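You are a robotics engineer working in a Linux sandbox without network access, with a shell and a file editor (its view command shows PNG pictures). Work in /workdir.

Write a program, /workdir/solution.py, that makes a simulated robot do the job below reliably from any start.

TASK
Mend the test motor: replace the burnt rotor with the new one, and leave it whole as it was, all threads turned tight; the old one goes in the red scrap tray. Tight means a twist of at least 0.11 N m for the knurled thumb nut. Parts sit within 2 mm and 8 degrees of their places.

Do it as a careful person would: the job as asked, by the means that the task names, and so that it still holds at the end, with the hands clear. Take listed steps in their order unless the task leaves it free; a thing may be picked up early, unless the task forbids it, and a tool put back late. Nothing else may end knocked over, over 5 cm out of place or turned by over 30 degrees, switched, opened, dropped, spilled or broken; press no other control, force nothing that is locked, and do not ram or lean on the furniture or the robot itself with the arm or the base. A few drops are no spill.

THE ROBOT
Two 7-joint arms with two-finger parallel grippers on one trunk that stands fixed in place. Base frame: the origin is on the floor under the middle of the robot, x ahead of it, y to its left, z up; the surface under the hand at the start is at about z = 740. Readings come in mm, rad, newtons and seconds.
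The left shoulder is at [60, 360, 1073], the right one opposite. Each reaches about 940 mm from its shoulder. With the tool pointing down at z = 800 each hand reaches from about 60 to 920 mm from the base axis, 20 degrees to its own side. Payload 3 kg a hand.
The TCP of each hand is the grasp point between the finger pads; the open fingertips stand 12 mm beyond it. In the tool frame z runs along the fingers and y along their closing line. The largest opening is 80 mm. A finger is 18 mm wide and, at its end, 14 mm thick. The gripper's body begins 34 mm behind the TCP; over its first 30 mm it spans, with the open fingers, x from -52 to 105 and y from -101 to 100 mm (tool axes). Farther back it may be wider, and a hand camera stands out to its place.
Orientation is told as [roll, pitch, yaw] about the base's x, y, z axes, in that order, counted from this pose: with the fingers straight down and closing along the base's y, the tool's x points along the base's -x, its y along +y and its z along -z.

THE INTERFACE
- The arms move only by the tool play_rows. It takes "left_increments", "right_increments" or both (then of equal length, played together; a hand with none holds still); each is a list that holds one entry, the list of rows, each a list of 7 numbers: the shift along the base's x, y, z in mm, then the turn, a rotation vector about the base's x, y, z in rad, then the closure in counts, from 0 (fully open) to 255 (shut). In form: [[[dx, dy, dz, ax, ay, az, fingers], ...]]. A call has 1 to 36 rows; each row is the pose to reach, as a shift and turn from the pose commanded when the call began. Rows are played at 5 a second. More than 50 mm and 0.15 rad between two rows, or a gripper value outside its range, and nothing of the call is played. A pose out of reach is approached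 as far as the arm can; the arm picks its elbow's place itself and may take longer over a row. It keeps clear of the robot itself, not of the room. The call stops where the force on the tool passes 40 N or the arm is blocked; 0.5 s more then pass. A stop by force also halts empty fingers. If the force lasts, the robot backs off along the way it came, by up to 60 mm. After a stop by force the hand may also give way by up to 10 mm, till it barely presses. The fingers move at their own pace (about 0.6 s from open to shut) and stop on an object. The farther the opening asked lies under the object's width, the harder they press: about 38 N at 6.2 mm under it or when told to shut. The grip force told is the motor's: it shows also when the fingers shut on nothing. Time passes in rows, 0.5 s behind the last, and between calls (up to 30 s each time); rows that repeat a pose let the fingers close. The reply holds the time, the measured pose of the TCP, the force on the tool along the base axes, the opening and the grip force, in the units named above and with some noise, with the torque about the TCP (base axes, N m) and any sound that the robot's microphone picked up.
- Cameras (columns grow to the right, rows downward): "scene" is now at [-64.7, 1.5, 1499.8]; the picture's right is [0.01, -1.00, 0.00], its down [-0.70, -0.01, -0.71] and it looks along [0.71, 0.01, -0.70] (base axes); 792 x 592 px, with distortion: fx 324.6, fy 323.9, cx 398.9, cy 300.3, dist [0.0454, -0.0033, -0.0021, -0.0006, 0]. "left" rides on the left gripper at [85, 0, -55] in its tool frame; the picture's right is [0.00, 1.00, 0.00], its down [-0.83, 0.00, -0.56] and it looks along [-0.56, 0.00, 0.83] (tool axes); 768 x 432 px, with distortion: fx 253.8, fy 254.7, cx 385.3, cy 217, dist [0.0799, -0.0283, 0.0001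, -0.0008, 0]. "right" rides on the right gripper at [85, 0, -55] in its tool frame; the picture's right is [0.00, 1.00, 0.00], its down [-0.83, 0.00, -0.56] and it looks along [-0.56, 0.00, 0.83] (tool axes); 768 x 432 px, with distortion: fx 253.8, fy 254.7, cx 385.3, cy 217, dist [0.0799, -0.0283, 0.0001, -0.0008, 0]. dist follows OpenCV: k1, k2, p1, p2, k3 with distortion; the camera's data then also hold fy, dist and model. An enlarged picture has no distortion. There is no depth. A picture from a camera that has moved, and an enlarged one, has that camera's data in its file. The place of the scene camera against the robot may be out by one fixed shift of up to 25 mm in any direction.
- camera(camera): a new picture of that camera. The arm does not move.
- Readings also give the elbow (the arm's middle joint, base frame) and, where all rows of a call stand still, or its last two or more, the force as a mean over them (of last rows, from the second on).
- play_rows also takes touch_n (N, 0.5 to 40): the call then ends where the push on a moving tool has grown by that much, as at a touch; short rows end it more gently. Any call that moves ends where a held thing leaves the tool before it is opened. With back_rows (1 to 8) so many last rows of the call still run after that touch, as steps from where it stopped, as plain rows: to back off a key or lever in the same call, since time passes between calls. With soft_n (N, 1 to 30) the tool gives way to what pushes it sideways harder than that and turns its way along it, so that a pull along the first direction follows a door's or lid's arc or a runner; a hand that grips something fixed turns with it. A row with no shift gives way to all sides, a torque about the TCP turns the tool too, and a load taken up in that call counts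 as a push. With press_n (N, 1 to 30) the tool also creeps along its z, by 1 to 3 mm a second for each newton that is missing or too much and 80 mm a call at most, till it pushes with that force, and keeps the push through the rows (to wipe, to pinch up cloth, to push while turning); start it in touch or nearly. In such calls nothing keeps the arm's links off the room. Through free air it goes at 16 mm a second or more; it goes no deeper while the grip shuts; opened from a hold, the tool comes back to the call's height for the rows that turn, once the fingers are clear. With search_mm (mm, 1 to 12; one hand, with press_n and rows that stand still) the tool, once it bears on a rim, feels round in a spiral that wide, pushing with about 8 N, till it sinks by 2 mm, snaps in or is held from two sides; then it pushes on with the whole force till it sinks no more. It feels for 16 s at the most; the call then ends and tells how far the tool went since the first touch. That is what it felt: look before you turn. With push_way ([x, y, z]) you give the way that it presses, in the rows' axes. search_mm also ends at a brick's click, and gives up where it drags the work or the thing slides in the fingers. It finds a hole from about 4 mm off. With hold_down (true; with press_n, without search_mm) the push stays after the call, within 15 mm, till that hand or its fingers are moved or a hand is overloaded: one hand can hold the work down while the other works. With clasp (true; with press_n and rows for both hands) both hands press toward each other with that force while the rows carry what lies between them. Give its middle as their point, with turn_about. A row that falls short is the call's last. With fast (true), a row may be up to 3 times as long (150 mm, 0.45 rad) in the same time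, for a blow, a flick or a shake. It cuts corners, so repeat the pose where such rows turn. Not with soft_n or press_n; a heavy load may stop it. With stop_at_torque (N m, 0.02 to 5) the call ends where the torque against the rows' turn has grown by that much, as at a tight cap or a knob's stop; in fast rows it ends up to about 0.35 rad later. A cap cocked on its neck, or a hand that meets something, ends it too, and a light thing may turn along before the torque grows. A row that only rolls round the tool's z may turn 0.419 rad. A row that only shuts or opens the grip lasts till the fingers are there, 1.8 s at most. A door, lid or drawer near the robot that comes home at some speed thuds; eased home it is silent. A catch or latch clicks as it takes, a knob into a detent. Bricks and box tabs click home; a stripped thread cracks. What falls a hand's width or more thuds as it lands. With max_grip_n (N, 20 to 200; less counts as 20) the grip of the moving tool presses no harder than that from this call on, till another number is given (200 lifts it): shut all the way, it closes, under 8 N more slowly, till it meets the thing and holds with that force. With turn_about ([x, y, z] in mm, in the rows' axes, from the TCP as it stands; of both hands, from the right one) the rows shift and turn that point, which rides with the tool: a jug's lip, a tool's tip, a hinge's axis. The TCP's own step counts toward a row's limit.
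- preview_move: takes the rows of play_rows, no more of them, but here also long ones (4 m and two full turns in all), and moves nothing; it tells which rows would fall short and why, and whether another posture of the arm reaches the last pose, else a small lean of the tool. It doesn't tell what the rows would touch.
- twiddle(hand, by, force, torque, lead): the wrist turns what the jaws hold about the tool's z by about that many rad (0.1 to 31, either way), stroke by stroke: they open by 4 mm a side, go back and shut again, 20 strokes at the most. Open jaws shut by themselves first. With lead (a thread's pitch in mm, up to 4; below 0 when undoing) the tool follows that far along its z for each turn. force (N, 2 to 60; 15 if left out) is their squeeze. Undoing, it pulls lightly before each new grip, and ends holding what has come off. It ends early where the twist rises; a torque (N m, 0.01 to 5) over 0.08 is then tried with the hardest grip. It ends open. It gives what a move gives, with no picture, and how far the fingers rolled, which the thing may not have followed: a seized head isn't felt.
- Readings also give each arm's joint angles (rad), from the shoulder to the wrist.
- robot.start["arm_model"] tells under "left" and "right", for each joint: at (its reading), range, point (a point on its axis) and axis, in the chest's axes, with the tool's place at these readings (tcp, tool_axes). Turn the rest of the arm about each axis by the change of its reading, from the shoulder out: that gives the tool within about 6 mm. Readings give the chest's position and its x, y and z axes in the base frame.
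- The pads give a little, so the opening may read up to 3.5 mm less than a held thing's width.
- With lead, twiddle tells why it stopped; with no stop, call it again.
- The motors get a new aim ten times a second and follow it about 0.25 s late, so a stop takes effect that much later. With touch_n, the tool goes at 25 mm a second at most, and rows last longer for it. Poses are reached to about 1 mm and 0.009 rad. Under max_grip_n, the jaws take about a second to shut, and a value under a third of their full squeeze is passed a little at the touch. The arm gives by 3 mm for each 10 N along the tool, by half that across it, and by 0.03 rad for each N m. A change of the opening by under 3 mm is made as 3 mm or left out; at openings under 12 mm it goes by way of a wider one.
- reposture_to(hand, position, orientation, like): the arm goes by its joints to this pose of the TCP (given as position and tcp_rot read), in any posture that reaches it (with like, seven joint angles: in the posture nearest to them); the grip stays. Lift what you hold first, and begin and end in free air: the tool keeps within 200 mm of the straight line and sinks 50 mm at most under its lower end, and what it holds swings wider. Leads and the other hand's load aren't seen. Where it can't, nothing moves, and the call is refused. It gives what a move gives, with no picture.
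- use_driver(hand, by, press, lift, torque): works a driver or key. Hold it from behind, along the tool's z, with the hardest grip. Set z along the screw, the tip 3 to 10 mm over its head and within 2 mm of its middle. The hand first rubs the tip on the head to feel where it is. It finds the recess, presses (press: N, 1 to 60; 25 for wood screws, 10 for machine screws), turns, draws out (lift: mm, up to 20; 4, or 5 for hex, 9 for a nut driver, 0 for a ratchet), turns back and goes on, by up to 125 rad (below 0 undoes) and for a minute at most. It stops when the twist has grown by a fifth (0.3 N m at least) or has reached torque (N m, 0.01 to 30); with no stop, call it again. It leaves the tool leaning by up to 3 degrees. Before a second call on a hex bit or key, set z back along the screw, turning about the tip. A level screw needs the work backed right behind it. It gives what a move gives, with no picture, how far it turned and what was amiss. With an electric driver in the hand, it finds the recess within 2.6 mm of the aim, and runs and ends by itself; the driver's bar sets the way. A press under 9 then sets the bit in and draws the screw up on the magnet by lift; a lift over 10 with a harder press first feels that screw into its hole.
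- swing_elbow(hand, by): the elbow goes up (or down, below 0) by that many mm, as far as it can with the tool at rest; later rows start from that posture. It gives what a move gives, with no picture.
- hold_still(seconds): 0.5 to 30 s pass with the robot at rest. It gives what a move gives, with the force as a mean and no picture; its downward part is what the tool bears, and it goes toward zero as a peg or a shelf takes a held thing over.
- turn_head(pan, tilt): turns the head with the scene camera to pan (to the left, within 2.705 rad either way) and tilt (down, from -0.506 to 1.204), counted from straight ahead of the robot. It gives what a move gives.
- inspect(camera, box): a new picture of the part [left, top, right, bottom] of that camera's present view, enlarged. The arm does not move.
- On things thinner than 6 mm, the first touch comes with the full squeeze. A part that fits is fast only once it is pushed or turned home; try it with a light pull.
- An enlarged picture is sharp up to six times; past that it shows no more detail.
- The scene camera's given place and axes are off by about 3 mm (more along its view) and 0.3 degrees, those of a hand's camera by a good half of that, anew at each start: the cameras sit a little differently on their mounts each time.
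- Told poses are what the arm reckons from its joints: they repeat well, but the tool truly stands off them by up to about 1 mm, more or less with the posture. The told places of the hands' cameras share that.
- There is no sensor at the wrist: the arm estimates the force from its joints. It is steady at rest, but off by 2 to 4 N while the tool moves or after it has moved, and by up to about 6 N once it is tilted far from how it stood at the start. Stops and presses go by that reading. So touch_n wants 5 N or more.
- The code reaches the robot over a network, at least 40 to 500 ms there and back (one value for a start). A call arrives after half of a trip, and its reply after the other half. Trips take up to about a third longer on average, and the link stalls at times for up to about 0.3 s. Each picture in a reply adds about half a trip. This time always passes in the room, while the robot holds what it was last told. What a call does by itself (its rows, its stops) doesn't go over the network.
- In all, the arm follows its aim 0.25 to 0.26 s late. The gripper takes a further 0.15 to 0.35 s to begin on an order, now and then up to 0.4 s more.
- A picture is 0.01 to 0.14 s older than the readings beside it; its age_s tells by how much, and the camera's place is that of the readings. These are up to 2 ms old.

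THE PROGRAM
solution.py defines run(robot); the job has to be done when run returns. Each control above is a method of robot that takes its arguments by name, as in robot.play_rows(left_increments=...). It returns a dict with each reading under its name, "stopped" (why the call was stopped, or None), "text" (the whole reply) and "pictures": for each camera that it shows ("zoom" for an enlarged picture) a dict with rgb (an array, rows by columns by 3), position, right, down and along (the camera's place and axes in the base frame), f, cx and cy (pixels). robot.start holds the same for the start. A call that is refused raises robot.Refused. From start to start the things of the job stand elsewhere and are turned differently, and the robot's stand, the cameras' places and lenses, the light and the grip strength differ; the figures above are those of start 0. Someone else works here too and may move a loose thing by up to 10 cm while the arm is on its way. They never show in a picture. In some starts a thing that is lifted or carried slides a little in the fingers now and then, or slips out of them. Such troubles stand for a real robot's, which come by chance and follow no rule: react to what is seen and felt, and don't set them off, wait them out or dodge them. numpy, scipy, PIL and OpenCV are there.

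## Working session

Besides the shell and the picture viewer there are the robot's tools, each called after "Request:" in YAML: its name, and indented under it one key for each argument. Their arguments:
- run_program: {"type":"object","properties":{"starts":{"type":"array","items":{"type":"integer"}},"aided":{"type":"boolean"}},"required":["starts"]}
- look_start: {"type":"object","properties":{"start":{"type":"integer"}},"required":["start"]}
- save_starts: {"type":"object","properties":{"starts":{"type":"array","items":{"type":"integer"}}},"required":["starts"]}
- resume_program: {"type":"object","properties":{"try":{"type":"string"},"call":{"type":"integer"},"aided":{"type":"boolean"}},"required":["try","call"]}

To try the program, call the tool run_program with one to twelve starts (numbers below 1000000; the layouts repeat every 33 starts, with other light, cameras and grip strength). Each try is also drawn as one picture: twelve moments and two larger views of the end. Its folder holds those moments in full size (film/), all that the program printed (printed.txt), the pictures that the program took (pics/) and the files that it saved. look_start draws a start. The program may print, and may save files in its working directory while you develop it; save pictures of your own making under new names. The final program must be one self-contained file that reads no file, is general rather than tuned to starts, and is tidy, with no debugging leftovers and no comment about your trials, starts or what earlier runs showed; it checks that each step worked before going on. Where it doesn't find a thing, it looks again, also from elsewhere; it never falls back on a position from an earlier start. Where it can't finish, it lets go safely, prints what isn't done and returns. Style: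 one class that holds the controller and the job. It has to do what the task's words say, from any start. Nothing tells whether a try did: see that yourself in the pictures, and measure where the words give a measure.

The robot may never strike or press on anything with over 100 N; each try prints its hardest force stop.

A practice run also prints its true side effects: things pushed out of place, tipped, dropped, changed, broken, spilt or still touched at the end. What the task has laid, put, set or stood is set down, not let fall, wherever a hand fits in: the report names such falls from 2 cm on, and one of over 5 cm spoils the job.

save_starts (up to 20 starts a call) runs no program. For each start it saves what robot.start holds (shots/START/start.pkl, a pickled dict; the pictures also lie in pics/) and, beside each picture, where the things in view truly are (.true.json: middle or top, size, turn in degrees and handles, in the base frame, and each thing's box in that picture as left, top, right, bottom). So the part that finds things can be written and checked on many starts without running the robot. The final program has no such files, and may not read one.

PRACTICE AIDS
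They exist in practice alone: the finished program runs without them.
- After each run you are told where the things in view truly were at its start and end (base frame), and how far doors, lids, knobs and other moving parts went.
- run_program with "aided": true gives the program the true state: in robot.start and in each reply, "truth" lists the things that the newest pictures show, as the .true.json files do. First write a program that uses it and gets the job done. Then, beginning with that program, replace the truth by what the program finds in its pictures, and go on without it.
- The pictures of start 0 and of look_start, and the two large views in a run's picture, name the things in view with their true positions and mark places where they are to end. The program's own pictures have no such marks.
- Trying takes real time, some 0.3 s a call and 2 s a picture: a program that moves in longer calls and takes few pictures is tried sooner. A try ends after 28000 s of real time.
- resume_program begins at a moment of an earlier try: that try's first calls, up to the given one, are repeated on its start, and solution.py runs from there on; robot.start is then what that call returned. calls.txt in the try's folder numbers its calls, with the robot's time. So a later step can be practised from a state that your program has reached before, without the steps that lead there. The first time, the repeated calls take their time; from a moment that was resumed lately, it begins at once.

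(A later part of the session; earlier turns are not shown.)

```bash
cd /workdir/dev; cat src/d_look.py; cat dbg.py; cat mk.sh lg.sh st.py ed.py
```

```text
    # ---- Looking

    def camera_model(self, hand):
        lens = optics(self.state["pictures"][hand])
        mount = compose(inverse(self.pose(hand)), (lens.place, lens.axes.T))
        return SimpleNamespace(lens=lens, told=mount, mount=mount, mat=None)

    def picture(self, hand, point=None, size=0.0):
        """A view from the hand's camera: all that it sees, or a field of that size round a point."""
        camera, load = self.cameras[hand], self.held[hand]
        if point is None:
            picture = self.robot.camera(camera=hand)["pictures"][hand]
        else:
            lens = mounted(camera.lens, compose(self.pose(hand), camera.mount))
            pixel, depth = project(lens, point)
            half = np.clip(lens.focal[1] * size / 2 / max(depth, 50), 36, lens.size[1] / 2)
            pixel = np.clip(pixel, half, lens.size - half)
            box = [*map(float, pixel - half), *map(float, pixel + half)]
            picture = self.robot.inspect(camera=hand, box=box)["pictures"]["zoom"]
        view = optics(picture)
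        view.tool = compose((view.place, view.axes.T), inverse(camera.told))
        view = mounted(view, compose(view.tool, camera.mount))
        view.own = [(finger_shape(self.width(hand)), *view.tool)]
        if load:
            view.own.append((SHAPES[load.name], *compose(view.tool, inverse(load.pose))))
        view.rgb = cv2.GaussianBlur(picture["rgb"].astype(np.float32), (0, 0), 0.8)
        if camera.mat is None:
            camera.mat = mat_tones(view)
        view.shares = colour_shares(view.rgb, camera.mat)
        return view

    def survey(self):
        """A view of the bench from each hand. The first time, each camera's true mount is found from the pads."""
        for hand in sorted(HANDS, key=lambda hand: SIDE[hand] * self.aim[hand][0][1]):
            self.travel(hand, SURVEY_POSE[hand])
        views = []
        for hand, camera in self.cameras.items():
            first, view = camera.mat is None, self.picture(hand)
            if first:
                close = self.picture(hand, view.tool[0], 60)
                close.own = []
                tool, quality = fit([close], [], pad_shape(self.width(hand)), close.tool, [2] * 3 + [0.003] * 3, 5)
                if quality > 0.15:
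                    camera.mount = compose(inverse(tool), (close.place, close.axes.T))
            views.append(mounted(view, compose(view.tool, camera.mount)))
        return views

    def lookout(self, point, height, views=()):
        """Takes a hand to where it sees the point from so high, and from a side that the views don't show."""
        poses = [backed((point, slanted(azimuth, tilt)), height / np.cos(tilt))
                 for tilt in (0, -0.35, 0.35, -0.7) for azimuth in np.arange(12) * np.pi / 6]
        eyes = compose(stacked(poses), self.cameras[self.working].mount)[0]
        fresh = np.min([np.full(len(eyes), 150)] + [np.linalg.norm(eyes - view.place, axis=1) for view in views], 0)
        worth = fresh / 30 + 8 * (cast(point + UP * 5, eyes - point, self.scene())[0] > 1) + 8 * unit(eyes - point)[:, 2]
        choices = []
        for hand in HANDS:
            marks, wrists = self.rate(hand, stacked(poses), 50)
            gains = np.minimum(marks, 12) + worth + 2 * (hand == self.working) - np.abs(wrists - self.joints(hand)[6]) / 3
            choices += [(gains[number], hand, number) for number in np.flatnonzero(marks > 4)]
        if not choices:
            return None
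        hand = max(choices)[1]
        self.take_turn(hand)
        self.travel(hand, *[poses[number] for _, which, number in sorted(choices, reverse=True) if which == hand])
        return hand

    def settled(self, name, pose):
        """The pose nearest to the given one in which a part lies flat on what is under it."""
        p, R = squared(name, pose)
        rest = max((rest for rest, _ in RESTS[kind(name)]), key=lambda rest: rest[2] @ R[2])
        R = turn(swing(R @ rest[2], UP)) @ R
        depth = cast(p + UP * 6, -UP[None], self.scene(name))[0][0]
        return raised((p, R), 6 - min(depth, p[2] + 6 - TABLE) + foot(SHAPES[name], R))

    def spot(self, name, views, near=AHEAD, within=600):
        """Poses near a place at which a thing may lie, each with how well it fits the views; the best first."""
        shape, scene, around = SHAPES[name], self.scene(name), self.obstacles(name)

        def allowed(p, R):
            if name == "leaflet":
                return (np.abs(p[:, 0] - 600) < 150) & (np.abs(p[:, 1]) < 400) & (R[:, 0, 0] > 0.8)
            on_motor = name in SEATS and np.linalg.norm((p - self.things["motor"][0])[:, :2], axis=1) < 70
            return ((np.abs(p[:, :2] - (780, 0)) < (300, 540)).all(1) & ((p[:, 2] < TABLE + 55) | on_motor)
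                    & (np.linalg.norm((p - near)[:, :2], axis=1) < within))

        def sunk(pose):
            pieces = placed(shape.boxes, *pose)
            return (point_gap(pieces[:, 0], around).min(1) < pieces[:, 1].min(1) - 5).any()

        if name not in SEATS:
            found = [fit(views, scene, shape, pose, (10, 10, 0.5, 0.003, 0.003, 0.2), np.clip(shape.radius / 8, 4, 20))
                     for pose in search(views, scene, shape, KEYS[name], [(TABLE, EYE)], allowed, 0)]
            return sorted(found, key=lambda result: -result[1])
        rests = [(TABLE + top + foot(shape, R), R) for R, _ in RESTS[kind(name)] for top in (0, 12, 70, 102)]
        poses = search(views, scene, shape, KEYS[name], rests, allowed, 0.5)
        if kind(name) != "bridge":
            poses += [(p, R @ DOWN) for p, R in poses]
        found = []
        for pose in poses:
            loose, quality = fit(views, scene, shape, pose, (10, 10, 5, 0.15, 0.15, 0.2), 6)
            flat, flat_quality = fit(views, scene, shape, self.settled(name, loose), (10, 10, 0.5, 0.02, 0.02, 0.2), 4)
            propped = box_gap(placed(shape.boxes, *loose), self.obstacles(name, "table")).min() < 3
            pose, quality = (loose, quality - 0.05) if propped and quality - 0.05 > flat_quality else (flat, flat_quality)
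            found.append((pose, quality / (1 + sunk(pose))))
        if allowed(self.seat(name)[0][None], None)[0]:
            found.append(fit(views, scene, shape, raised(self.seat(name), 3), (2, 2, 5, 0.1, 0.1, 0.05), 6))
        return sorted(found, key=lambda result: -result[1])

    def find(self, name, views):
        """Looks for a missing thing in the views, then in new ones from ever farther round its last place.
        What seems to be a part is looked at from close by before it is believed."""
        last, radius, checked = self.missing[name][0], SHAPES[name].radius, []
        for shift in [(0, 0)] * 4 + [(0, 220), (0, -220), (130, 0), (-90, 130), (-90, -130), (0, 400), (0, -400)]:
            found = self.spot(name, views[-3:]) if len(views) > 1 else []
            if found and name in SEATS:
                place = max(found, key=lambda result: result[1] - np.linalg.norm(result[0][0] - last) / 2000
                            - sum(0.3 for old in checked if np.linalg.norm(result[0][0] - old) < radius))[0][0]
                checked.append(place)
                hand = self.lookout(place, 100, views[-2:])
                close = [self.picture(hand, place, 2 * radius + 50)] if hand else []
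                found = self.spot(name, close + views[-2:], place, radius + 20)
            if found and found[0][1] > 0.4:
                return found[0][0]
            point = np.clip(last + (*shift, 0), (620, -420, TABLE), (900, 420, TABLE))
            hand = self.lookout(point, 200 if name in SEATS else 340, views)
            if hand:
                views.append(self.picture(hand))
        raise RuntimeError("the %s is nowhere to be seen" % name)

    def find_missing(self):
        views = [] if set(self.missing) <= set(SEATS) else self.survey()
        for name in list(self.missing):
            p, R = self.find(name, views)
            before = self.missing.pop(name)[1]
            if name in ("bridge", "whole") and np.trace(before.T @ R @ FLIP) > np.trace(before.T @ R):
                R = R @ FLIP
            if name == "whole":
                self.things.update(base=(p, R), motor=(p, R))
                self.working = "left" if p[1] > 0 else "right"
                self.things.update({part: self.seat(part) for part in SEATS if part != "new rotor"})
            else:
                self.things[name] = squared(name, (p, R)) if name in SEATS else (p, R)

    def lose(self, name, pose, why="is not where it was"):
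        self.things.pop(name, None)
        self.missing[name] = pose
        raise RuntimeError("the %s %s" % (name, why))

    def seat(self, name):
        return compose(self.things["motor"], (np.array(SEATS[name], float), EYE))

    def height(self, name):
        """How high a part stands over its seat; infinite unless it is on the motor and in line with the seat."""
        if name not in self.things:
            return np.inf
        p, R = compose(inverse(self.seat(name)), self.things[name])
        return p[2] if np.hypot(*p[:2]) < 5 and R[2, 2] > 0.98 else np.inf

    def see_motor(self, view, *skip):
        """Fits the motor, which is a little loose on its base, and moves the parts on it along."""
        old = self.things["motor"]
        parts = {name: compose(inverse(old), self.things[name]) for name in SEATS if self.height(name) < np.inf}
        sure = [name for name in parts if name not in skip]
        shape = solid(PIECES["motor"] + [piece for name in sure for piece in moved(PIECES[name], *parts[name])])
        guess = np.append(old[0][:2], TABLE), turn(swing(old[1][:, 2], UP)) @ old[1]
        pose, quality = fit([view], self.scene("motor", *sure), shape, guess, (2, 2, 1, 0.001, 0.001, 0.03))
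        if quality > 0.25:
            self.things.update({name: compose(pose, at) for name, at in parts.items()}, motor=pose)

    def look(self, hand, name):
        """Sees where a part stands now, and returns how far that is from where it was thought to be."""
        before, shape = self.things[name], SHAPES[name]
        if self.height(name) < np.inf:
            view = self.picture(hand, raised(self.things["motor"], 90)[0], 115)
            self.see_motor(view, name)
            spread = (0.3, 0.3, 3, 0.01, 0.01, 0.01)
        else:
            view = self.picture(hand, before[0], 2 * shape.radius + 30)
            spread = (5, 5, 1, 0.04, 0.04, 0.2)
        pose, quality = fit([view], self.scene(name), shape, self.things[name], spread, 6)
        if quality < 0.35:
            self.lose(name, before)
        self.things[name] = squared(name, pose)
        return np.linalg.norm(pose[0] - before[0]) + apart(pose, before)[1] * shape.radius

    def see_load(self, hand, view):
        """Sees how the held part sits in the fingers; returns whether it could be made out."""
        load = self.held[hand]
        shape, *guess = view.own.pop()
        pose, quality = fit([view], self.scene(), shape, guess, (1, 0.3, 2, 0.01, 0.08, 0.01), 6, view.tool[1])
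        if quality > 0.3:
            load.pose = compose(inverse(pose), view.tool)
        view.own.append((shape, *compose(view.tool, inverse(load.pose))))
        return quality > 0.3

    def look_at_load(self, hand):
        load = self.held[hand]
        middle = compose(self.aim[hand], inverse(load.pose))[0]
        return self.see_load(hand, self.picture(hand, middle, 2 * SHAPES[load.name].radius + 30))


# ======== DEBUG WRAPPER (not part of the final program) ========
import pickle, time, inspect as _insp
np.set_printoptions(precision=2, suppress=True, linewidth=200)
_LOG = open('log.txt', 'w', buffering=1)
_S = SimpleNamespace(t=0.0, truth={}, nfit=0, ncall=0, npic=0, rgb=None)
def log(*a): print(*a, file=_LOG)
class _Rob:
    def __init__(s, robot): s.r = robot; s.start = robot.start; s.Refused = robot.Refused
    def __getattr__(s, control):
        def f(**k):
            try: l = getattr(s.r, control)(**k)
            except s.r.Refused as e: log('  REFUSED', control, e); raise
            _S.ncall += 1
            if control in ('camera', 'inspect'):
                _S.npic += 1; _S.truth = [t for t in l.get('truth', []) if 'centre' in t]
                _S.rgb = list(l['pictures'].values())[0]['rgb']
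                return l
            _S.t = l['t']
            with open('log.pkl', 'ab') as g: pickle.dump((_S.ncall, control, k, {a: b for a, b in l.items() if a != 'pictures'}), g)
            h = k.get('hand') or ('left' if 'left_increments' in k else 'right')
            ex = [x[:170] for x in l['text'].split('\n') if not x.startswith(('left_', 'right_', 't:', 'chest', 'head', 'stops so far')) and 'joints allow' not in x]
            who = [fr.function for fr in _insp.stack(0)[2:8] if fr.function not in ('rows', 'play', 'move', 'attempt', 'mend', 'run', 'f', '<module>')][:2]
            n = len(k[h + '_increments'][0]) if h + '_increments' in k else control
            log('  #%d %.1f %s %s %s' % (_S.ncall, l['t'], '<'.join(who), h[0], n), l[h + '_position'], l[h + '_tcp_rot'], 'F', l[h + '_wrist_force'], 'w', l[h + '_gripper_width'], l[h + '_gripper_force'], 'q2', l[h + '_joint angles'][2], 'q6', l[h + '_joint angles'][6], ex or '')
            return l
        return f
_fit = fit
_TN = {'whole': 'motor frame', 'motor': 'motor frame', 'tray': 'red scrap tray', 'holder': 'rotor holder', 'bridge': 'bearing bridge', 'left nut': 'knurled thumb nut', 'right nut': 'knurled thumb nut'}
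_TC = {'rotor': 6.1, 'bridge': -14.5, 'nut': 0, 'motor': 58, 'whole': 58, 'tray': 20, 'holder': 8}
def fit(views, scene, shape, pose, spread, reach=4.0, axes=EYE):
    res, q = _fit(views, scene, shape, pose, spread, reach, axes)
    name = next((n for n in SHAPES if SHAPES[n] is shape), 'motor' if shape.radius > 60 else 'pads')
    _S.nfit += 1
    c = res[0] + res[1][:, 2] * _TC.get(kind(name), 0)
    T = [t for t in _S.truth if t['name'] == _TN.get(name, name)]
    T = min(T, key=lambda t: np.linalg.norm(t['centre'] - c)) if T else None
    log('  fit%d %s %s q %.2f' % (_S.nfit, _insp.stack(0)[1].function, name, q), 'at', res[0].round(1), 'z', res[1][:, 2], 'moved', (res[0] - pose[0]).round(1), rotvec(res[1] @ pose[1].T).round(3),
        *(('ERR', (c - T['centre']).round(1), 'tilt', T.get('tilt')) if T else ()))
    def lite(sc): return [(next((n for n in SHAPES if SHAPES[n] is s), s), p, R) for s, p, R in sc]
    vs = [{**{k: v for k, v in vars(w).items() if k not in ('rgb', 'shares')}} for w in views]
    with open('fits.pkl', 'ab') as g:
        pickle.dump(dict(n=_S.nfit, name=name, who=_insp.stack(0)[1].function, views=vs, scene=lite(scene), shape=lite([(shape, 0, 0)])[0][0], pose=pose, spread=spread, reach=reach, axes=axes, res=res, q=q, truth=T, t=_S.t), g)
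    return res, q
class Dbg(MotorRepair):
    def picture(self, hand, point=None, size=0.0):
        v = super().picture(hand, point, size)
        v.file = 'v%03d.png' % _S.npic; v.mat = self.cameras[hand].mat; v.hand = hand
        cv2.imwrite(v.file, _S.rgb[:, :, ::-1]); log('  #%d pic %s' % (_S.ncall, v.file))
        return v
    def attempt(self, action, *a):
        if action.__name__ not in ('tidy_up', 'move'): log('== %.1f' % _S.t, action.__name__, *a, 'cpu %.0f' % time.process_time())
        try:
            action(*a); return True
        except (RuntimeError, self.robot.Refused) as fault:
            print('Trouble at %.0f:' % _S.t, fault); log('!! TROUBLE', fault); return False
    def stroke(self, hand, angle, *a, **k):
        t = super().stroke(hand, angle, *a, **k); log('  twist %.2f after %.1f' % (t, angle)); return t
    def pick(self, hand, name, grip):
        log(' pick', hand, name, 'cost %.1f' % grip.cost, grip.pose[0], grip.pose[1][:, 2]); return super().pick(hand, name, grip)
def run(robot):
    try: Dbg(_Rob(robot)).mend()
    finally: print('sim t', _S.t, 'calls', _S.ncall, 'pics', _S.npic, 'cpu %.0f' % time.process_time())
#!/bin/bash
cd /workdir/dev; cat src/*.py dbg.py "$@" > /workdir/solution.py
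#!/bin/bash
# lg.sh RUN from to : log lines between sim times, strokes left out
d=$(ls -d /workdir/runs/*$1 | tail -1)
awk -v a=${2:-0} -v b=${3:-9999} '/^  #[0-9]+ [0-9]/{t=$2} /^==/{t=$2} t>=a&&t<=b' $d/log.txt | grep -v ' pic v' | grep -v "${4:-stroke<}" | sed -e 's/right hand out of reach, approached as far as the arm can/OOR/;s/left hand out of reach, approached as far as the arm can/OOR/;s/ q2 / /;s/ q6 / /;s/, /,/g;s/  */ /g' | cut -c1-${W:-190}
"""load(run, fitno) -> stand-in controller in the state of a real run just after that fit"""
import sys; _a=sys.argv; sys.argv=['x']; exec(open('/workdir/dev/fake.py').read().split("if __name__")[0]); sys.argv=_a
V=True; T0=time.time()
def items(fn):
    f=open(fn,'rb')
    while True:
        try: yield pickle.load(f)
        except EOFError: return
def load(run,n,slip=0):
    global F
    d=glob.glob('/workdir/runs/*'+run)[-1]; st=int(run.split('start')[1])
    rec=next(r for r in items(d+'/fits.pkl') if r['n']==n)
    F=Fake(st%33,slip,0); W={k:(p,R) for k,p,R in rec['scene']}; W[rec['name']]=squared(rec['name'],rec['res']) if rec['name'] in SEATS else rec['res']
    F.W=dict(W); F.gap={k:0. for k in NUTS if k in W and W[k][0][2]>840}
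    l=[x[3] for x in items(d+'/log.pkl') if x[3]['t']<=rec['t']][-1]
    F.st.update({k:v for k,v in l.items() if k not in ('truth',)})
    j=Blind(F); j.state=F.st; j.things=dict(W); j.missing={}; j.laid={'burnt rotor'}
    for h in HANDS: j.reset_aim(h); j.opening[h]=j.width(h); j.cameras[h].mat=0
    return j
def sub(f,a,b,cnt=1):
    s=open(f).read(); assert a in s,(f,a); open(f,'w').write(s.replace(a,b,cnt))
def between(f,a,b,new):
    s=open(f).read(); i=s.index(a); j=s.index(b,i) if b else len(s); open(f,'w').write(s[:i]+new+s[j:])
A,P,S,C,D,E=('/workdir/dev/src/'+n+'.py' for n in ('a_head','b_parts','b_sight','c_motion','d_look','e_handle'))
```

```bash
cd /workdir/dev; cat src/b_sight.py; cat fake.py
```

```text
# ---- Pictures

def optics(picture):
    """The camera's data of a picture, with pixel centres at whole numbers."""
    return SimpleNamespace(place=np.array(picture["position"], float),
                           axes=np.array([picture["right"], picture["down"], picture["along"]], float),
                           focal=np.array([picture["f"], picture.get("fy", picture["f"])]),
                           middle=np.array([picture["cx"], picture["cy"]]) - 0.5,
                           dist=picture.get("dist", (0, 0)), size=np.array(picture["rgb"].shape[1::-1]))


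def mounted(view, pose):
    """The same view with its camera at a pose."""
    return SimpleNamespace(**{**vars(view), "place": pose[0], "axes": pose[1].T})


def project(view, points):
    """The pixels of points, and their depths."""
    seen = (points - view.place) @ view.axes.T
    depth = seen[..., 2]
    flat = seen[..., :2] / np.maximum(depth, 1.0)[..., None]
    square = np.minimum((flat ** 2).sum(-1, keepdims=True), 2.5)
    return flat * (1 + view.dist[0] * square + view.dist[1] * square ** 2) * view.focal + view.middle, depth


def rays(view, pixels):
    """The ways from the camera through pixels, per unit of depth."""
    bent = (pixels - view.middle) / view.focal
    flat = bent
    for _ in range(4):
        square = np.minimum((flat ** 2).sum(-1, keepdims=True), 2.5)
        flat = bent / (1 + view.dist[0] * square + view.dist[1] * square ** 2)
    return flat @ view.axes[:2] + view.axes[2]


def cast(origin, ways, scene):
    """For each ray the depth, the colour and the number of the first (shape, p, R) of the scene that it meets."""
    depth, colour, which = np.full(len(ways), np.inf), np.full(len(ways), ANY), np.full(len(ways), -1)
    for number, (shape, p, R) in enumerate(scene):
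        near = np.flatnonzero(np.linalg.norm(np.cross(unit(ways), p - origin), axis=1) < shape.radius)
        normals = shape.normals @ R.T
        slope = ways[near] @ normals.T + 1e-12
        reach = (shape.offsets - normals @ (origin - p)) / slope
        enter = np.maximum.reduceat(np.where(slope < 0, reach, -np.inf), shape.first, 1)
        leave = np.minimum.reduceat(np.where(slope > 0, reach, np.inf), shape.first, 1)
        enter[(enter > leave) | (enter < 0)] = np.inf
        nearer = enter.min(1) < depth[near]
        near, enter = near[nearer], enter[nearer]
        depth[near], colour[near], which[near] = enter.min(1), shape.colours[enter.argmin(1)], number
    return depth, colour, which


def outline(view, shape, p, R, spacing):
    """Points about so far apart on the shape's edges that face the camera, and the edges' ways."""
    facing = (shape.normals @ (R.T @ (view.place - p)) > shape.offsets)[shape.sides]
    a, b = (shape.ends[(facing[:, 0] != facing[:, 1]) | facing[:, 0] & shape.sharp] @ R.T + p).swapaxes(0, 1)
    ends = np.cumsum(np.linalg.norm(b - a, axis=1))
    along = np.arange(spacing / 2, ends[-1], spacing)
    edge = np.searchsorted(ends, along)
    way = unit(b - a)[edge]
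    return b[edge] - way * (ends[edge] - along)[:, None], way


def ramp(value, none, full):
    return np.clip((value - none) / (full - none), 0, 1)


def tones(rgb):
    """Warmth, greenness and brightness; a colour cast shifts each by a constant."""
    red, green, blue = np.log(rgb + 6.0).transpose(2, 0, 1)
    return np.dstack([red - blue, green - (red + blue) / 2, (red + green + blue) / 3])


def mat_tones(view):
    """The tones of the bench mat, from a view in which it fills most of the bench ahead."""
    ways = rays(view, np.stack(np.meshgrid(*(np.arange(0, n, 4) for n in view.size)), -1))
    on_top = view.place + ways * (TABLE - view.place[2]) / ways[..., 2:]
    return np.median(tones(view.rgb)[::4, ::4][(np.abs(on_top[..., :2] - (850, 0)) < (200, 500)).all(-1)], 0)


def colour_shares(rgb, mat):
    """How well each pixel goes with each colour, from 0 to 1, given the tones of the bench mat."""
    warmth, green, bright = (tones(rgb) - mat).transpose(2, 0, 1)
    thing, strong = ramp(warmth, 0.18, 0.36), ramp(warmth, 0.7, 1.0)
    hue = green / np.maximum(warmth - 0.5, 0.3)
    red, grey = ramp(hue, -0.2, -0.4), thing * (1 - strong)
    glare = ramp(rgb[..., 0], 235, 250) * ramp(rgb[..., 1] - rgb[..., 2], 8, 20)
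    return np.dstack([1 - thing, strong * red, strong * (1 - red) * ramp(hue, 0.24, 0.17),
                      np.maximum(ramp(warmth, 0.5, 0.75) * ramp(hue, 0.12, 0.2), glare), grey * ramp(bright, -0.5, -0.1),
                      grey * ramp(bright, 0.3, -0.1), grey, thing, np.ones_like(grey)]).astype(np.float32)


def inside(view, pixels, depth, margin=0):
    return (depth > 20) & (pixels >= margin).all(-1) & (pixels <= view.size - 1 - margin).all(-1)


def nearest(view, pixels):
    """The row and the column of each point in the picture."""
    column, row = np.moveaxis(np.clip(pixels + 0.5, 0, view.size - 1).astype(int), -1, 0)
    return row, column


def backdrop(view, scene, stride=3):
    """The depth at each pixel if only the scene were there, and how well the picture goes with that."""
    grid = np.stack(np.meshgrid(*(np.arange(n)[1::stride] for n in view.size)), -1)
    depth, colour, which = cast(view.place, rays(view, grid.reshape(-1, 2)), scene + view.own)
    depth[(which < 0) | (which >= len(scene))] = 0
    rows, columns = (np.minimum(np.arange(n) // stride, m - 1) for n, m in zip(view.size[::-1], grid.shape))
    depth, colour = (a.reshape(grid.shape[:2])[rows][:, columns] for a in (depth, colour))
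    return depth, np.take_along_axis(view.shares, colour[..., None], 2)[..., 0]


def skin(shape, R, rng, count):
    """Points on what shows of a shape's lowest 120 mm from above and in front, and their colours."""
    points, colours = [], []
    corners = shape.ends.reshape(-1, 3) @ R.T
    for eye in (level(np.arange(6) * np.pi / 3) * 0.8 + UP) * 2000:
        ways = unit(rng.uniform(corners.min(0), corners.max(0), (3 * count, 3)) - eye)
        depth, colour, which = cast(eye, ways, [(shape, np.zeros(3), R)])
        points.append(eye + ways[which == 0] * depth[which == 0, None])
        colours.append(colour[which == 0])
    points, colours = np.concatenate(points), np.concatenate(colours)
    order = rng.permutation(np.flatnonzero((points[:, 2] < 120) & (points[:, 0] > -100)))[:count]
    return points[order], colours[order]


def search(views, scene, shape, key, rests, allowed, free):
    """Likely poses of a shape, best first. Trials start from the rests (a height and axes, turned about the
    vertical) at pixels of the key colour that the scene doesn't account for; free ones may then rise and tip."""
    rng = np.random.default_rng(0)
    behind = [backdrop(view, scene) for view in views]
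    spread = np.array([1, 1, free, free, free, 1]) * np.repeat([shape.radius / 2, 1], 3)

    def evidence(p, R, points, colours):
        world = p[:, None] + points @ R.swapaxes(1, 2)
        weight, total = np.where(colours == key, 2.0, 1.0), 0.0
        for view, (far, explained) in zip(views, behind):
            pixels, depth = project(view, world)
            at = nearest(view, pixels)
            gain = 1.7 * view.shares[(*at, colours)] - 0.7 - explained[at]
            total = total + (gain * (inside(view, pixels, depth) & (depth < far[at] + 5))) @ weight
        return np.where(allowed(p, R), total / weight.sum() / len(views), -9.0)

    found = []
    for height, rest in rests:
        points, colours = skin(shape, rest, rng, 500 if shape.radius > 200 else 150)
        p, R = np.zeros((0, 3)), np.zeros((0, 3, 3))
        for view, (far, explained) in zip(views, behind):
            seeds = np.argwhere((view.shares[..., key] - explained > 0.5) & (far > 0))[:, ::-1]
            if len(seeds) and key in colours:
                count = 6000 // len(views)
                ways, yaws = rays(view, rng.choice(seeds, count)), turn(rng.uniform(-np.pi, np.pi, (count, 1)) * UP)
                spots = (yaws @ rng.choice(points[colours == key], count)[..., None])[..., 0]
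                places = view.place + ways * ((height + spots[:, 2] - view.place[2]) / ways[:, 2])[:, None] - spots
                keep = allowed(places, yaws)
                p, R = np.concatenate([p, places[keep]]), np.concatenate([R, yaws[keep]])
        marks = evidence(p, R, points, colours)
        for _ in range(3):
            if not len(p) or marks.max() < -0.5:
                break
            at, axes = p[marks.argmax()], R[marks.argmax()]
            marks[(np.linalg.norm(p - at, axis=1) < shape.radius) & (R[:, :, 0] @ axes[:, 0] > 0.7)] = -9
            for size in 0.25 * 0.8 ** np.arange(12):
                steps = np.vstack([np.zeros(6), size * spread * rng.normal(size=(80, 6))])
                near_p, near_R = at + steps[:, :3], turn(steps[:, 3:]) @ axes
                gains = evidence(near_p, near_R, points, colours)
                at, axes = near_p[gains.argmax()], near_R[gains.argmax()]
            found.append((gains.max(), (at, axes @ rest)))
    return [pose for mark, pose in sorted(found, key=lambda entry: -entry[0])[:5] if mark > 0]


def edges(view, scene, shape, p, R, reach):
    """Looks for the shape's edges within reach of their places. For each point it returns how a change of pose
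    moves it, how far off the edge is, how clear that edge is, and whether two colours should meet there."""
    scale = max(np.linalg.norm(p - view.place), 50) / view.focal[0]
    points, ways = outline(view, shape, p, R, max(3 * scale, shape.radius / 80))
    pixels, depth = project(view, points)
    scene = scene + view.own + [(shape, p, R)]
    keep = np.flatnonzero(inside(view, pixels, depth, 4))
    keep = keep[cast(view.place, (points[keep] - view.place) / depth[keep, None], scene)[0] > depth[keep] - 0.3]
    if not len(keep):
        return np.zeros((0, 6)), *np.zeros((3, 0))
    points, ways, pixels = points[keep], ways[keep], pixels[keep]
    across = unit((project(view, points + 0.1 * ways)[0] - pixels + 1e-9) @ [[0, 1], [-1, 0]])
    slope = np.stack([((project(view, points + 0.1 * axis)[0] - pixels) * across).sum(1) * 10 for axis in EYE], 1)
    pitch = 1 / np.linalg.norm(slope, axis=1)
    colours = [cast(view.place, rays(view, pixels + side * across), scene)[1] for side in (-1.5, 1.5)]
    steps = np.arange(-int(reach / scale) - 5, int(reach / scale) + 6)
    lines = pixels[:, None] + steps[:, None] * across[:, None]
    rgb = cv2.remap(view.rgb, lines.astype(np.float32), None, cv2.INTER_LINEAR, borderMode=cv2.BORDER_REPLICATE)
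    first, second = (view.shares[(*nearest(view, lines), colour[:, None])] for colour in colours)
    contrast = np.linalg.norm(rgb[:, 2:] - rgb[:, :-2], axis=-1)[:, 1:-1] / np.sqrt(rgb.sum(-1) + 30)[:, 2:-2]
    index = np.arange(len(points))
    agrees = first[:, :-4] * second[:, 4:]
    best = (np.sqrt(contrast) * (agrees + 0.15) * np.exp(-(steps[2:-2] / steps[-1]) ** 2))[:, 1:-1].argmax(1) + 1
    for _ in range(2):
        best = np.clip(best + contrast[index[:, None], best[:, None] + [-1, 0, 1]].argmax(1) - 1, 1, len(steps) - 6)
    before, peak, after = contrast[index[:, None], best[:, None] + [-1, 0, 1]].T
    off = steps[best + 2] + np.clip((after - before) / np.maximum(4 * peak - 2 * before - 2 * after, 1e-6), -1, 1)
    clear = ramp(peak, 0.15, 0.8) * (peak >= np.maximum(before, after)) * (0.8 * agrees[index, best] + 0.2)
    return (np.c_[slope, np.cross(points - p, slope)] * pitch[:, None], off * pitch, clear,
            (colours[0] != colours[1]).astype(float))


def fit(views, scene, shape, pose, spread, reach=4.0, axes=EYE):
    """Fits a shape to the edges in the views; spread is the doubt in the pose's shift and turn, by these axes.
    Returns the pose and the share of its outline that was found."""
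    p, R = pose
    axes = np.kron(np.eye(2), axes)
    trust = axes / np.square(spread) @ axes.T
    pixel = min(np.linalg.norm(p - view.place) / view.focal[0] for view in views)
    for reach in reach * np.array([1, 0.6, 0.3, 0.15]):
        effect, off, clear, border = map(np.concatenate, zip(*(edges(view, scene, shape, p, R, reach) for view in views)))
        weight = clear * (0.4 + 0.6 * border) * 30 / max(len(off), 150) / max(pixel, 0.2) ** 2
        step, strayed = np.zeros(6), np.r_[p - pose[0], rotvec(R @ pose[1].T)]
        for width in max(reach, 2 * pixel) * np.array([1, 0.7, 0.5, 0.4]):
            rows = effect.T * weight / (1 + ((off - effect @ step) / width) ** 2) ** 2
            step = np.linalg.solve(rows @ effect + trust, rows @ off - trust @ strayed)
        p, R = p + step[:3], turn(step[3:]) @ R
    found = clear * (np.abs(off - effect @ step) < 0.5 + 1.5 * pixel)
    share = 0.5 + 0.5 * border
    return (p, R), found @ share / max(share.sum(), 15)


def pad_shape(opening):
    """The sides of the pads and their backing that face the hand's camera."""
    return solid([piece for side in (-1, 1) for colour, inner, outer in ((DARK, 0, 9.4), (PALE, 9.4, 14.2))
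                  for low, high in [sorted((side * (opening / 2 + inner), side * (opening / 2 + outer)))]
                  for piece in block(colour, (8.9, low, -6), (9, high, 8.9))])


def finger_shape(opening):
    return solid(paired(block(DARK, (-9, opening / 2, -6), (9, opening / 2 + 14.5, 10))
                        + block(PALE, (-11, opening / 2, -60), (11, 75, -6))))
"""kinematic stand-in with ideal sight, to catch logic errors before a run.  fake.py [-s slip_prob] starts..."""
import sys,os,glob,pickle,time,numpy as np
sys.path.insert(0,'/workdir/dev'); import viz
src=''.join(open(f).read() for f in sorted(glob.glob('/workdir/dev/src/*.py')))
exec(compile(src,'/tmp/all.py','exec')); open('/tmp/all.py','w').write(src)
np.set_printoptions(precision=1,suppress=True,linewidth=200)
def layout(s):
    T=viz.truth(s)
    for f in ('sl','sr'):
        fn=f'/workdir/runs/014_start{s}/{f}'
        if os.path.exists(fn+'.pkl'): T.update({t['name']:t for t in viz.load(fn)['truth'] if 'centre' in t})
    W={'table':(UP*740,EYE)}
    def pr(n): t=T[n]; return np.array([*t['centre'][:2],740.]),turn(UP*np.radians(t['yaw']-90))
    p,R=pr('leaflet'); W['leaflet']=(p+R@[96,0,0],R); W['tray']=pr('red scrap tray'); W['base']=W['motor']=pr('motor frame')
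    W['holder']=pr('rotor holder') if 'rotor holder' in T else (np.array([950,-400,740.]),EYE)
    for n in SEATS: W[n]=compose(W['motor'],(np.array(SEATS[n],float),EYE))
    t=T['new rotor']; ax=level(np.radians(t['yaw']+90)); ax[2]=np.sin(np.radians(t['tilt']-90)); ax=unit(ax)*(1 if s%33 in (0,9,20,31,32) else -1)*FLIPS
    W['new rotor']=squared('new rotor',(np.array(t['centre'])-ax*6+UP*.3,np.column_stack([UP,np.cross(ax,UP),ax])))
    return W
FLIPS=1
class Fake:
    class Refused(Exception): pass
    def __init__(s,start,slip,seed):
        s.start=viz.start(start); s.st={k:v for k,v in s.start.items() if k not in('pictures','arm_model')}; s.st['text']=''; s.st['stopped']=None
        s.m=MotorRepair(s); s.m.state=s.st; s.W=layout(start); s.hold={}; s.slip=slip; s.rng=np.random.default_rng(seed); s.worst=(99,''); s.pics=0; s.gap={n:0. for n in NUTS}; s.slips=0; s.grip=GRIPS['nut'][0]
    def out(s,stopped=None): s.st['stopped']=stopped; return dict(s.st)
    def setp(s,h,p,R,q):
        s.st[h+'_position']=list(map(float,np.round(p,1))); s.st[h+'_tcp_rot']=list(map(float,np.round(Rotation.from_matrix(R@DOWN).as_euler('xyz'),3))); s.st[h+'_joint angles']=list(map(float,np.round(q,3)))
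        if h in s.hold and s.hold[h][0] not in s.gap: s.W[s.hold[h][0]]=compose((p,R),s.hold[h][1])
    def seat(s,n): return compose(s.W['motor'],(np.array(SEATS[n],float),EYE))
    def jaws(s,h,w):
        tool=s.m.pose(h)
        if h in s.hold:
            n,_,width=s.hold[h]
            if w>width: del s.hold[h]; s.drop(n) if not any(v[0]==n for v in s.hold.values()) else 0
            else: w=width
        elif w<s.st[h+'_gripper_width']:
            pad=placed(boxes(((-9,-s.st[h+'_gripper_width']/2,-8),(9,s.st[h+'_gripper_width']/2,12))),*tool)
            for n in SEATS if w<1 else ():
                p,R=s.W[n]
                if box_gap(placed(SHAPES[n].boxes,p,R),pad).min()<-1:
                    g=s.grip
                    if np.linalg.norm(g.pose[0])+14<np.linalg.norm(tool[0]-p): continue
                    if kind(n)=='rotor': y=tool[1][:,1]; Q=turn(swing(R[:,2],unit(R[:,2]-y*(y@R[:,2])) if g.width<40 else y*np.sign(y@R[:,2]))); R=Q@R; p=tool[0]+Q@(p-tool[0])
                    s.hold[h]=(n,compose(inverse(tool),(p,R)),g.width-1); w=g.width-1
        s.st[h+'_gripper_width']=round(w,1)
    def drop(s,n,wild=False):
        if n in s.gap: return
        p,R=s.W[n]; a=s.seat(n)
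        if np.linalg.norm((p-a[0])[:2])<3 and abs(R[2,2])>.99 and p[2]-a[0][2]<20:
            if n in NUTS: s.gap[n]=THREAD; s.W[n]=raised(a,THREAD)
            else: s.W[n]=(a[0],R)
            return
        rests=[r for r,_ in RESTS[kind(n)]]
        if wild:
            r=rests[s.rng.integers(len(rests))]
            for _ in range(200):
                R=turn(UP*s.rng.uniform(0,6.3))@r; q=np.append(p[:2]+s.rng.normal(0,45,2),740+foot(SHAPES[n],r))
                if 610<q[0]<900 and box_gap(placed(SHAPES[n].boxes,q,R),np.concatenate([placed(SHAPES[k].boxes,*v) for k,v in s.W.items() if k not in(n,'table')])).min()>3: break
            s.W[n]=(q,R); print('   ** slipped',n,q,R[2]); return
        ups=[S@r[2] for r in rests for S in SAME[kind(n)]]; u=max(ups,key=lambda u:u@R[2]); R=turn(swing(R@u,UP))@R
        fl=743 if (abs(compose(inverse(s.W['tray']),(p,R))[0][:2])<(60,75)).all() else 740
        fall=p[2]-fl-foot(SHAPES[n],R)
        if fall>12: print('   !! fall',n,fall)
        s.W[n]=(np.append(p[:2],fl+foot(SHAPES[n],R)),R)
    def play_rows(s,left_increments=None,right_increments=None,**k):
        for h,rows in(('left',left_increments),('right',right_increments)):
            if not rows: continue
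            rows=np.array(rows[0]); assert len(rows)<=36
            p,R=s.m.pose(h); poses=[(p+r[:3],turn(r[3:6])@R) for r in rows]
            if 'press_n' in k and h in s.hold and not rows[-1,3:6].any():
                n=s.hold[h][0]; poses=[raised((p,R),s.seat(n)[0][2]+THREAD*(n in NUTS)-s.W[n][0][2])]
                if n in NUTS: s.gap[n]=THREAD; s.W[n]=raised(s.seat(n),THREAD)
            for a,b in zip([(p,R)]+poses,poses):
                v=rotvec(b[1]@a[1].T); roll=np.linalg.norm(np.cross(v,a[1][:,2]))<5e-3
                assert np.linalg.norm(a[0]-b[0])<=50 and np.linalg.norm(v)<=(0.419 if roll else 0.15),(a,b)
            if np.linalg.norm(rows[0,:6])<1e-9: s.jaws(h,80-rows[0,6]*80/255)
            fine=[x for a,b in zip([(p,R)]+poses,poses) for x in line(a,b,step=8)]
            q=s.m.trace(h,s.m.joints(h),fine)
            if q is None: print('   !! cannot follow',h,poses[-1][0]); return s.out('out of reach')
            w=80-rows[-1,6]*80/255; n=s.hold[h][0] if h in s.hold else None
            P,RR=map(np.array,zip(*fine)); wd=s.st[h+'_gripper_width'] if n else min(w,s.st[h+'_gripper_width'])
            for name,v in s.W.items():
                if name==n or name in SEATS and np.linalg.norm(v[0]-P[-1])<12 or 'rotor' in name and np.linalg.norm(v[0]-P,axis=1).min()<45 and not n: continue
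                ar=placed(SHAPES[name].boxes,*v)
                tips=hand_boxes(wd)
                if n and name not in('motor','base','table','tray','bridge','new rotor','burnt rotor'): tips=np.concatenate([tips,placed(SHAPES[n].boxes,*s.hold[h][1])])
                g=min(s.m.tool_gap(tips,P,RR,ar).min(),s.m.arm_gap(h,q,ar).min())
                if g<s.worst[0] and name!='table' or g<-.5: s.worst=(float(round(g,1)),name,float(s.st['t']))
                if g<-1: print('   !! touch',h,name,round(g,1),poses[-1][0],'holding',n)
            s.st[h+'_wrist_torque']=[0,0,0]
            if n in s.gap and abs(rows[-1,5])>.5 and rows[-1,6]>250:
                s.gap[n]-=-rows[-1,5]*PITCH/6.283; assert -.4<s.gap[n]<THREAD+.01,s.gap
                if s.gap[n]<0: s.gap[n]=0; s.st[h+'_wrist_torque']=[0,0,.2]
                s.W[n]=raised(s.seat(n),s.gap[n])
            s.setp(h,*poses[-1],q[-1]); s.jaws(h,w); s.st['t']=round(s.st['t']+.2*len(rows)+.7,1)
            if n and n not in s.gap and np.linalg.norm(poses[-1][0]-p)>60 and s.rng.random()<s.slip:
                del s.hold[h]; s.st[h+'_gripper_width']=0; s.drop(n,True); s.slips+=1; return s.out('left the tool')
        return s.out()
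    def swing_elbow(s,hand,by):
        p,R=s.m.pose(hand); q,room=s.m.postures(hand,p[None],R[None])
        if room[0]>0: s.setp(hand,p,R,q[0])
        s.st['t']+=1; return s.out()
    def reposture_to(s,hand,position,orientation,like):
        print('   reposture',hand); s.setp(hand,np.array(position),DOWN,np.array(like)); return s.out()
    def twiddle(s,hand,by,**k):
        s.jaws(hand,0); n=s.hold[hand][0]; p,R=s.m.pose(hand)
        if by<0:
            s.st['t']+=(THREAD-s.gap.pop(n))/PITCH*6.28*4; s.hold[hand]=(n,inverse(GRIPS['nut'][0].pose),17); s.setp(hand,p+UP*5,R,s.m.joints(hand)); return s.out('it has come off its thread and is still held')
        s.st['t']+=s.gap[n]/PITCH*6.28*4; s.gap[n]=0; s.W[n]=s.seat(n); s.jaws(hand,27); return s.out('the twist at the wrist rose to the torque asked for')
class Blind(MotorRepair):
    def picture(self,hand,point=None,size=0):
        F.pics+=1; tool=self.pose(hand); c=self.cameras[hand]; v=mounted(c.lens,compose(tool,c.mount)); v.tool=tool; c.mat=0; load=self.held[hand]
        v.own=[None]+([(SHAPES[load.name],*compose(tool,inverse(load.pose)))] if load else []); return v
    def pick(self,hand,name,grip):
        if V: print('  pick',hand,name,'cost',round(grip.cost,1),self.things[name][0],self.things[name][1][:,2],'mark',[round(float(h.mark),1) for h in self.picks(hand,name,grip)[:1]],'t',round(F.st['t']),round(time.time()-T0))
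        F.grip=grip; r=super().pick(hand,name,grip); F.grip=GRIPS['nut'][0]; return r
    def set_down(self,hand,rests):
        n=self.held[hand].name; super().set_down(hand,rests)
        if V: print('  set',hand,n,self.things[n][0],'t',round(F.st['t']),round(time.time()-T0))
def named(shape): return next((n for n in SHAPES if SHAPES[n] is shape),'motor').replace('whole','motor')
def visible(views,n):
    p=F.W[n][0]+UP*3; sc=[(SHAPES[k],*v) for k,v in F.W.items() if k!=n and n in SEATS and k!='table' and not(k in('motor','base','bridge') and np.linalg.norm((p-F.W['motor'][0])[:2])<40)]
    return any(inside(v,*project(v,p)) and cast(v.place,(p-v.place)[None],sc)[0][0]>.9 for v in views)
def fit(views,scene,shape,pose,spread,reach=4.,axes=EYE):
    if shape.radius<60 and not any(shape is x for x in SHAPES.values()): return pose,0
    n=named(shape); p,R=F.W[n]
    if n in SEATS:
        z=R[:,2]
        R=turn(swing(pose[1][:,2],z))@pose[1] if n!='bridge' else max((R,R@FLIP),key=lambda r:np.trace(r.T@pose[1]))
    if np.linalg.norm(p-pose[0])>10 or np.linalg.norm(rotvec(R@pose[1].T))>.3 or n in SEATS and R[:,2]@F.W[n][1][:,2]<.9: return pose,0
    if n!='motor' and not visible(views,n): print('   !! hidden',n); return pose,0
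    return (p+F.rng.normal(0,.25,3),R),.6
def search(views,scene,shape,*a): n=named(shape); return [F.W[n]] if visible(views,n) else []
if __name__=='__main__':
    a=sys.argv[1:]; slip=0; V='-v' in a; a=[x for x in a if x!='-v']; seed=0
    if '-s' in a: i=a.index('-s'); slip=float(a[i+1]); del a[i:i+2]
    if '-f' in a: a.remove('-f'); FLIPS=-1
    if '-r' in a: i=a.index('-r'); seed=int(a[i+1]); del a[i:i+2]
    for st in map(int,a or range(33)):
        F=Fake(st,slip,st+100*seed); T0=time.time(); print('== start',st); Blind(F).mend()
        ok=all(np.linalg.norm(F.W[n][0]-F.seat(n)[0])<1 for n in SEATS if n!='burnt rotor')
        print('   ',st,'OK' if ok else 'FAILED','sim',round(F.st['t']),'cpu',round(time.time()-T0),'pics',F.pics,'slips',F.slips,'worst',F.worst,flush=True)
```

```bash
cd /workdir/runs; ls | tail -30; ls 026_start10 | head -20; cat 026_start10/printed.txt | head; grep -h 'twist' 026_start10/log.txt | tr '\n' ' ' | sed 's/  twist//g; s/after/@/g'; ls /workdir
```

```text
016_start2
016_start3
016_start4
016_start6
017_start0
018_start0
019_start0
019_start1
019_start3
019_start4
019_start6
019_start7
020_start0
021_start0
022_start0
023_start4
024_start0
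025_start6
026_start10
026_start11
026_start12
026_start13
026_start14
026_start15
026_start16
026_start17
026_start2
026_start5
026_start8
026_start9
calls.txt
film
film.png
fits.pkl
log.pkl
log.txt
pics
printed.txt
solution.py
v001.png
v002.png
v003.png
v004.png
v005.png
v006.png
v007.png
v008.png
v009.png
v010.png
v011.png
The motor is mended.
sim t 745.6 calls 378 pics 39 cpu 22
 -0.12 @ -5.2  0.01 @ -5.2  -0.08 @ -5.2  0.15 @ -5.2  -0.14 @ -5.2  -0.06 @ -5.2  -0.01 @ -5.2  -0.08 @ -5.2  -0.13 @ -5.2  0.03 @ -5.2  -0.18 @ -5.2  -0.03 @ -5.2  0.01 @ -5.2  0.00 @ -5.2  -0.04 @ 5.2  0.06 @ 5.2  -0.14 @ 5.2  -0.02 @ 5.2  -0.02 @ 5.2  -0.06 @ 5.2  0.02 @ 1.1  0.00 @ 0.9  -0.05 @ 0.8  -0.19 @ 1.2  -0.03 @ 1.1  -0.06 @ 0.9  -0.08 @ 0.8  0.03 @ 1.2  0.04 @ 1.1  0.26 @ 0.9  0.07 @ 0.8  0.07 @ 1.2  0.09 @ 1.1  0.08 @ 0.9  0.04 @ 0.8  0.10 @ 1.2  0.07 @ 1.1  0.03 @ 0.9  -0.02 @ 0.8  0.15 @ 1.2  -0.05 @ 5.2  -0.02 @ 5.2  0.01 @ 5.2  -0.04 @ 5.2  -0.04 @ 4.5  0.02 @ 1.2  0.02 @ 1.1  -0.02 @ 0.9  -0.02 @ 0.8  -0.11 @ 1.2  -0.06 @ 1.1  0.00 @ 0.9  -0.09 @ 0.8  0.00 @ 1.2  -0.02 @ 1.1  -0.01 @ 0.9  -0.04 @ 0.8  -0.04 @ 1.2  0.02 @ 1.1  0.01 @ 0.9  0.07 @ 0.8  0.23 @ 1.2  0.00 @ 1.1  0.11 @ 0.9  0.04 @ 0.8  0.05 @ 1.2  -0.01 @ 1.1  0.17 @ 0.9 dev
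mont.py
pics
runs
shots
solution.py
start0
tab.py
```

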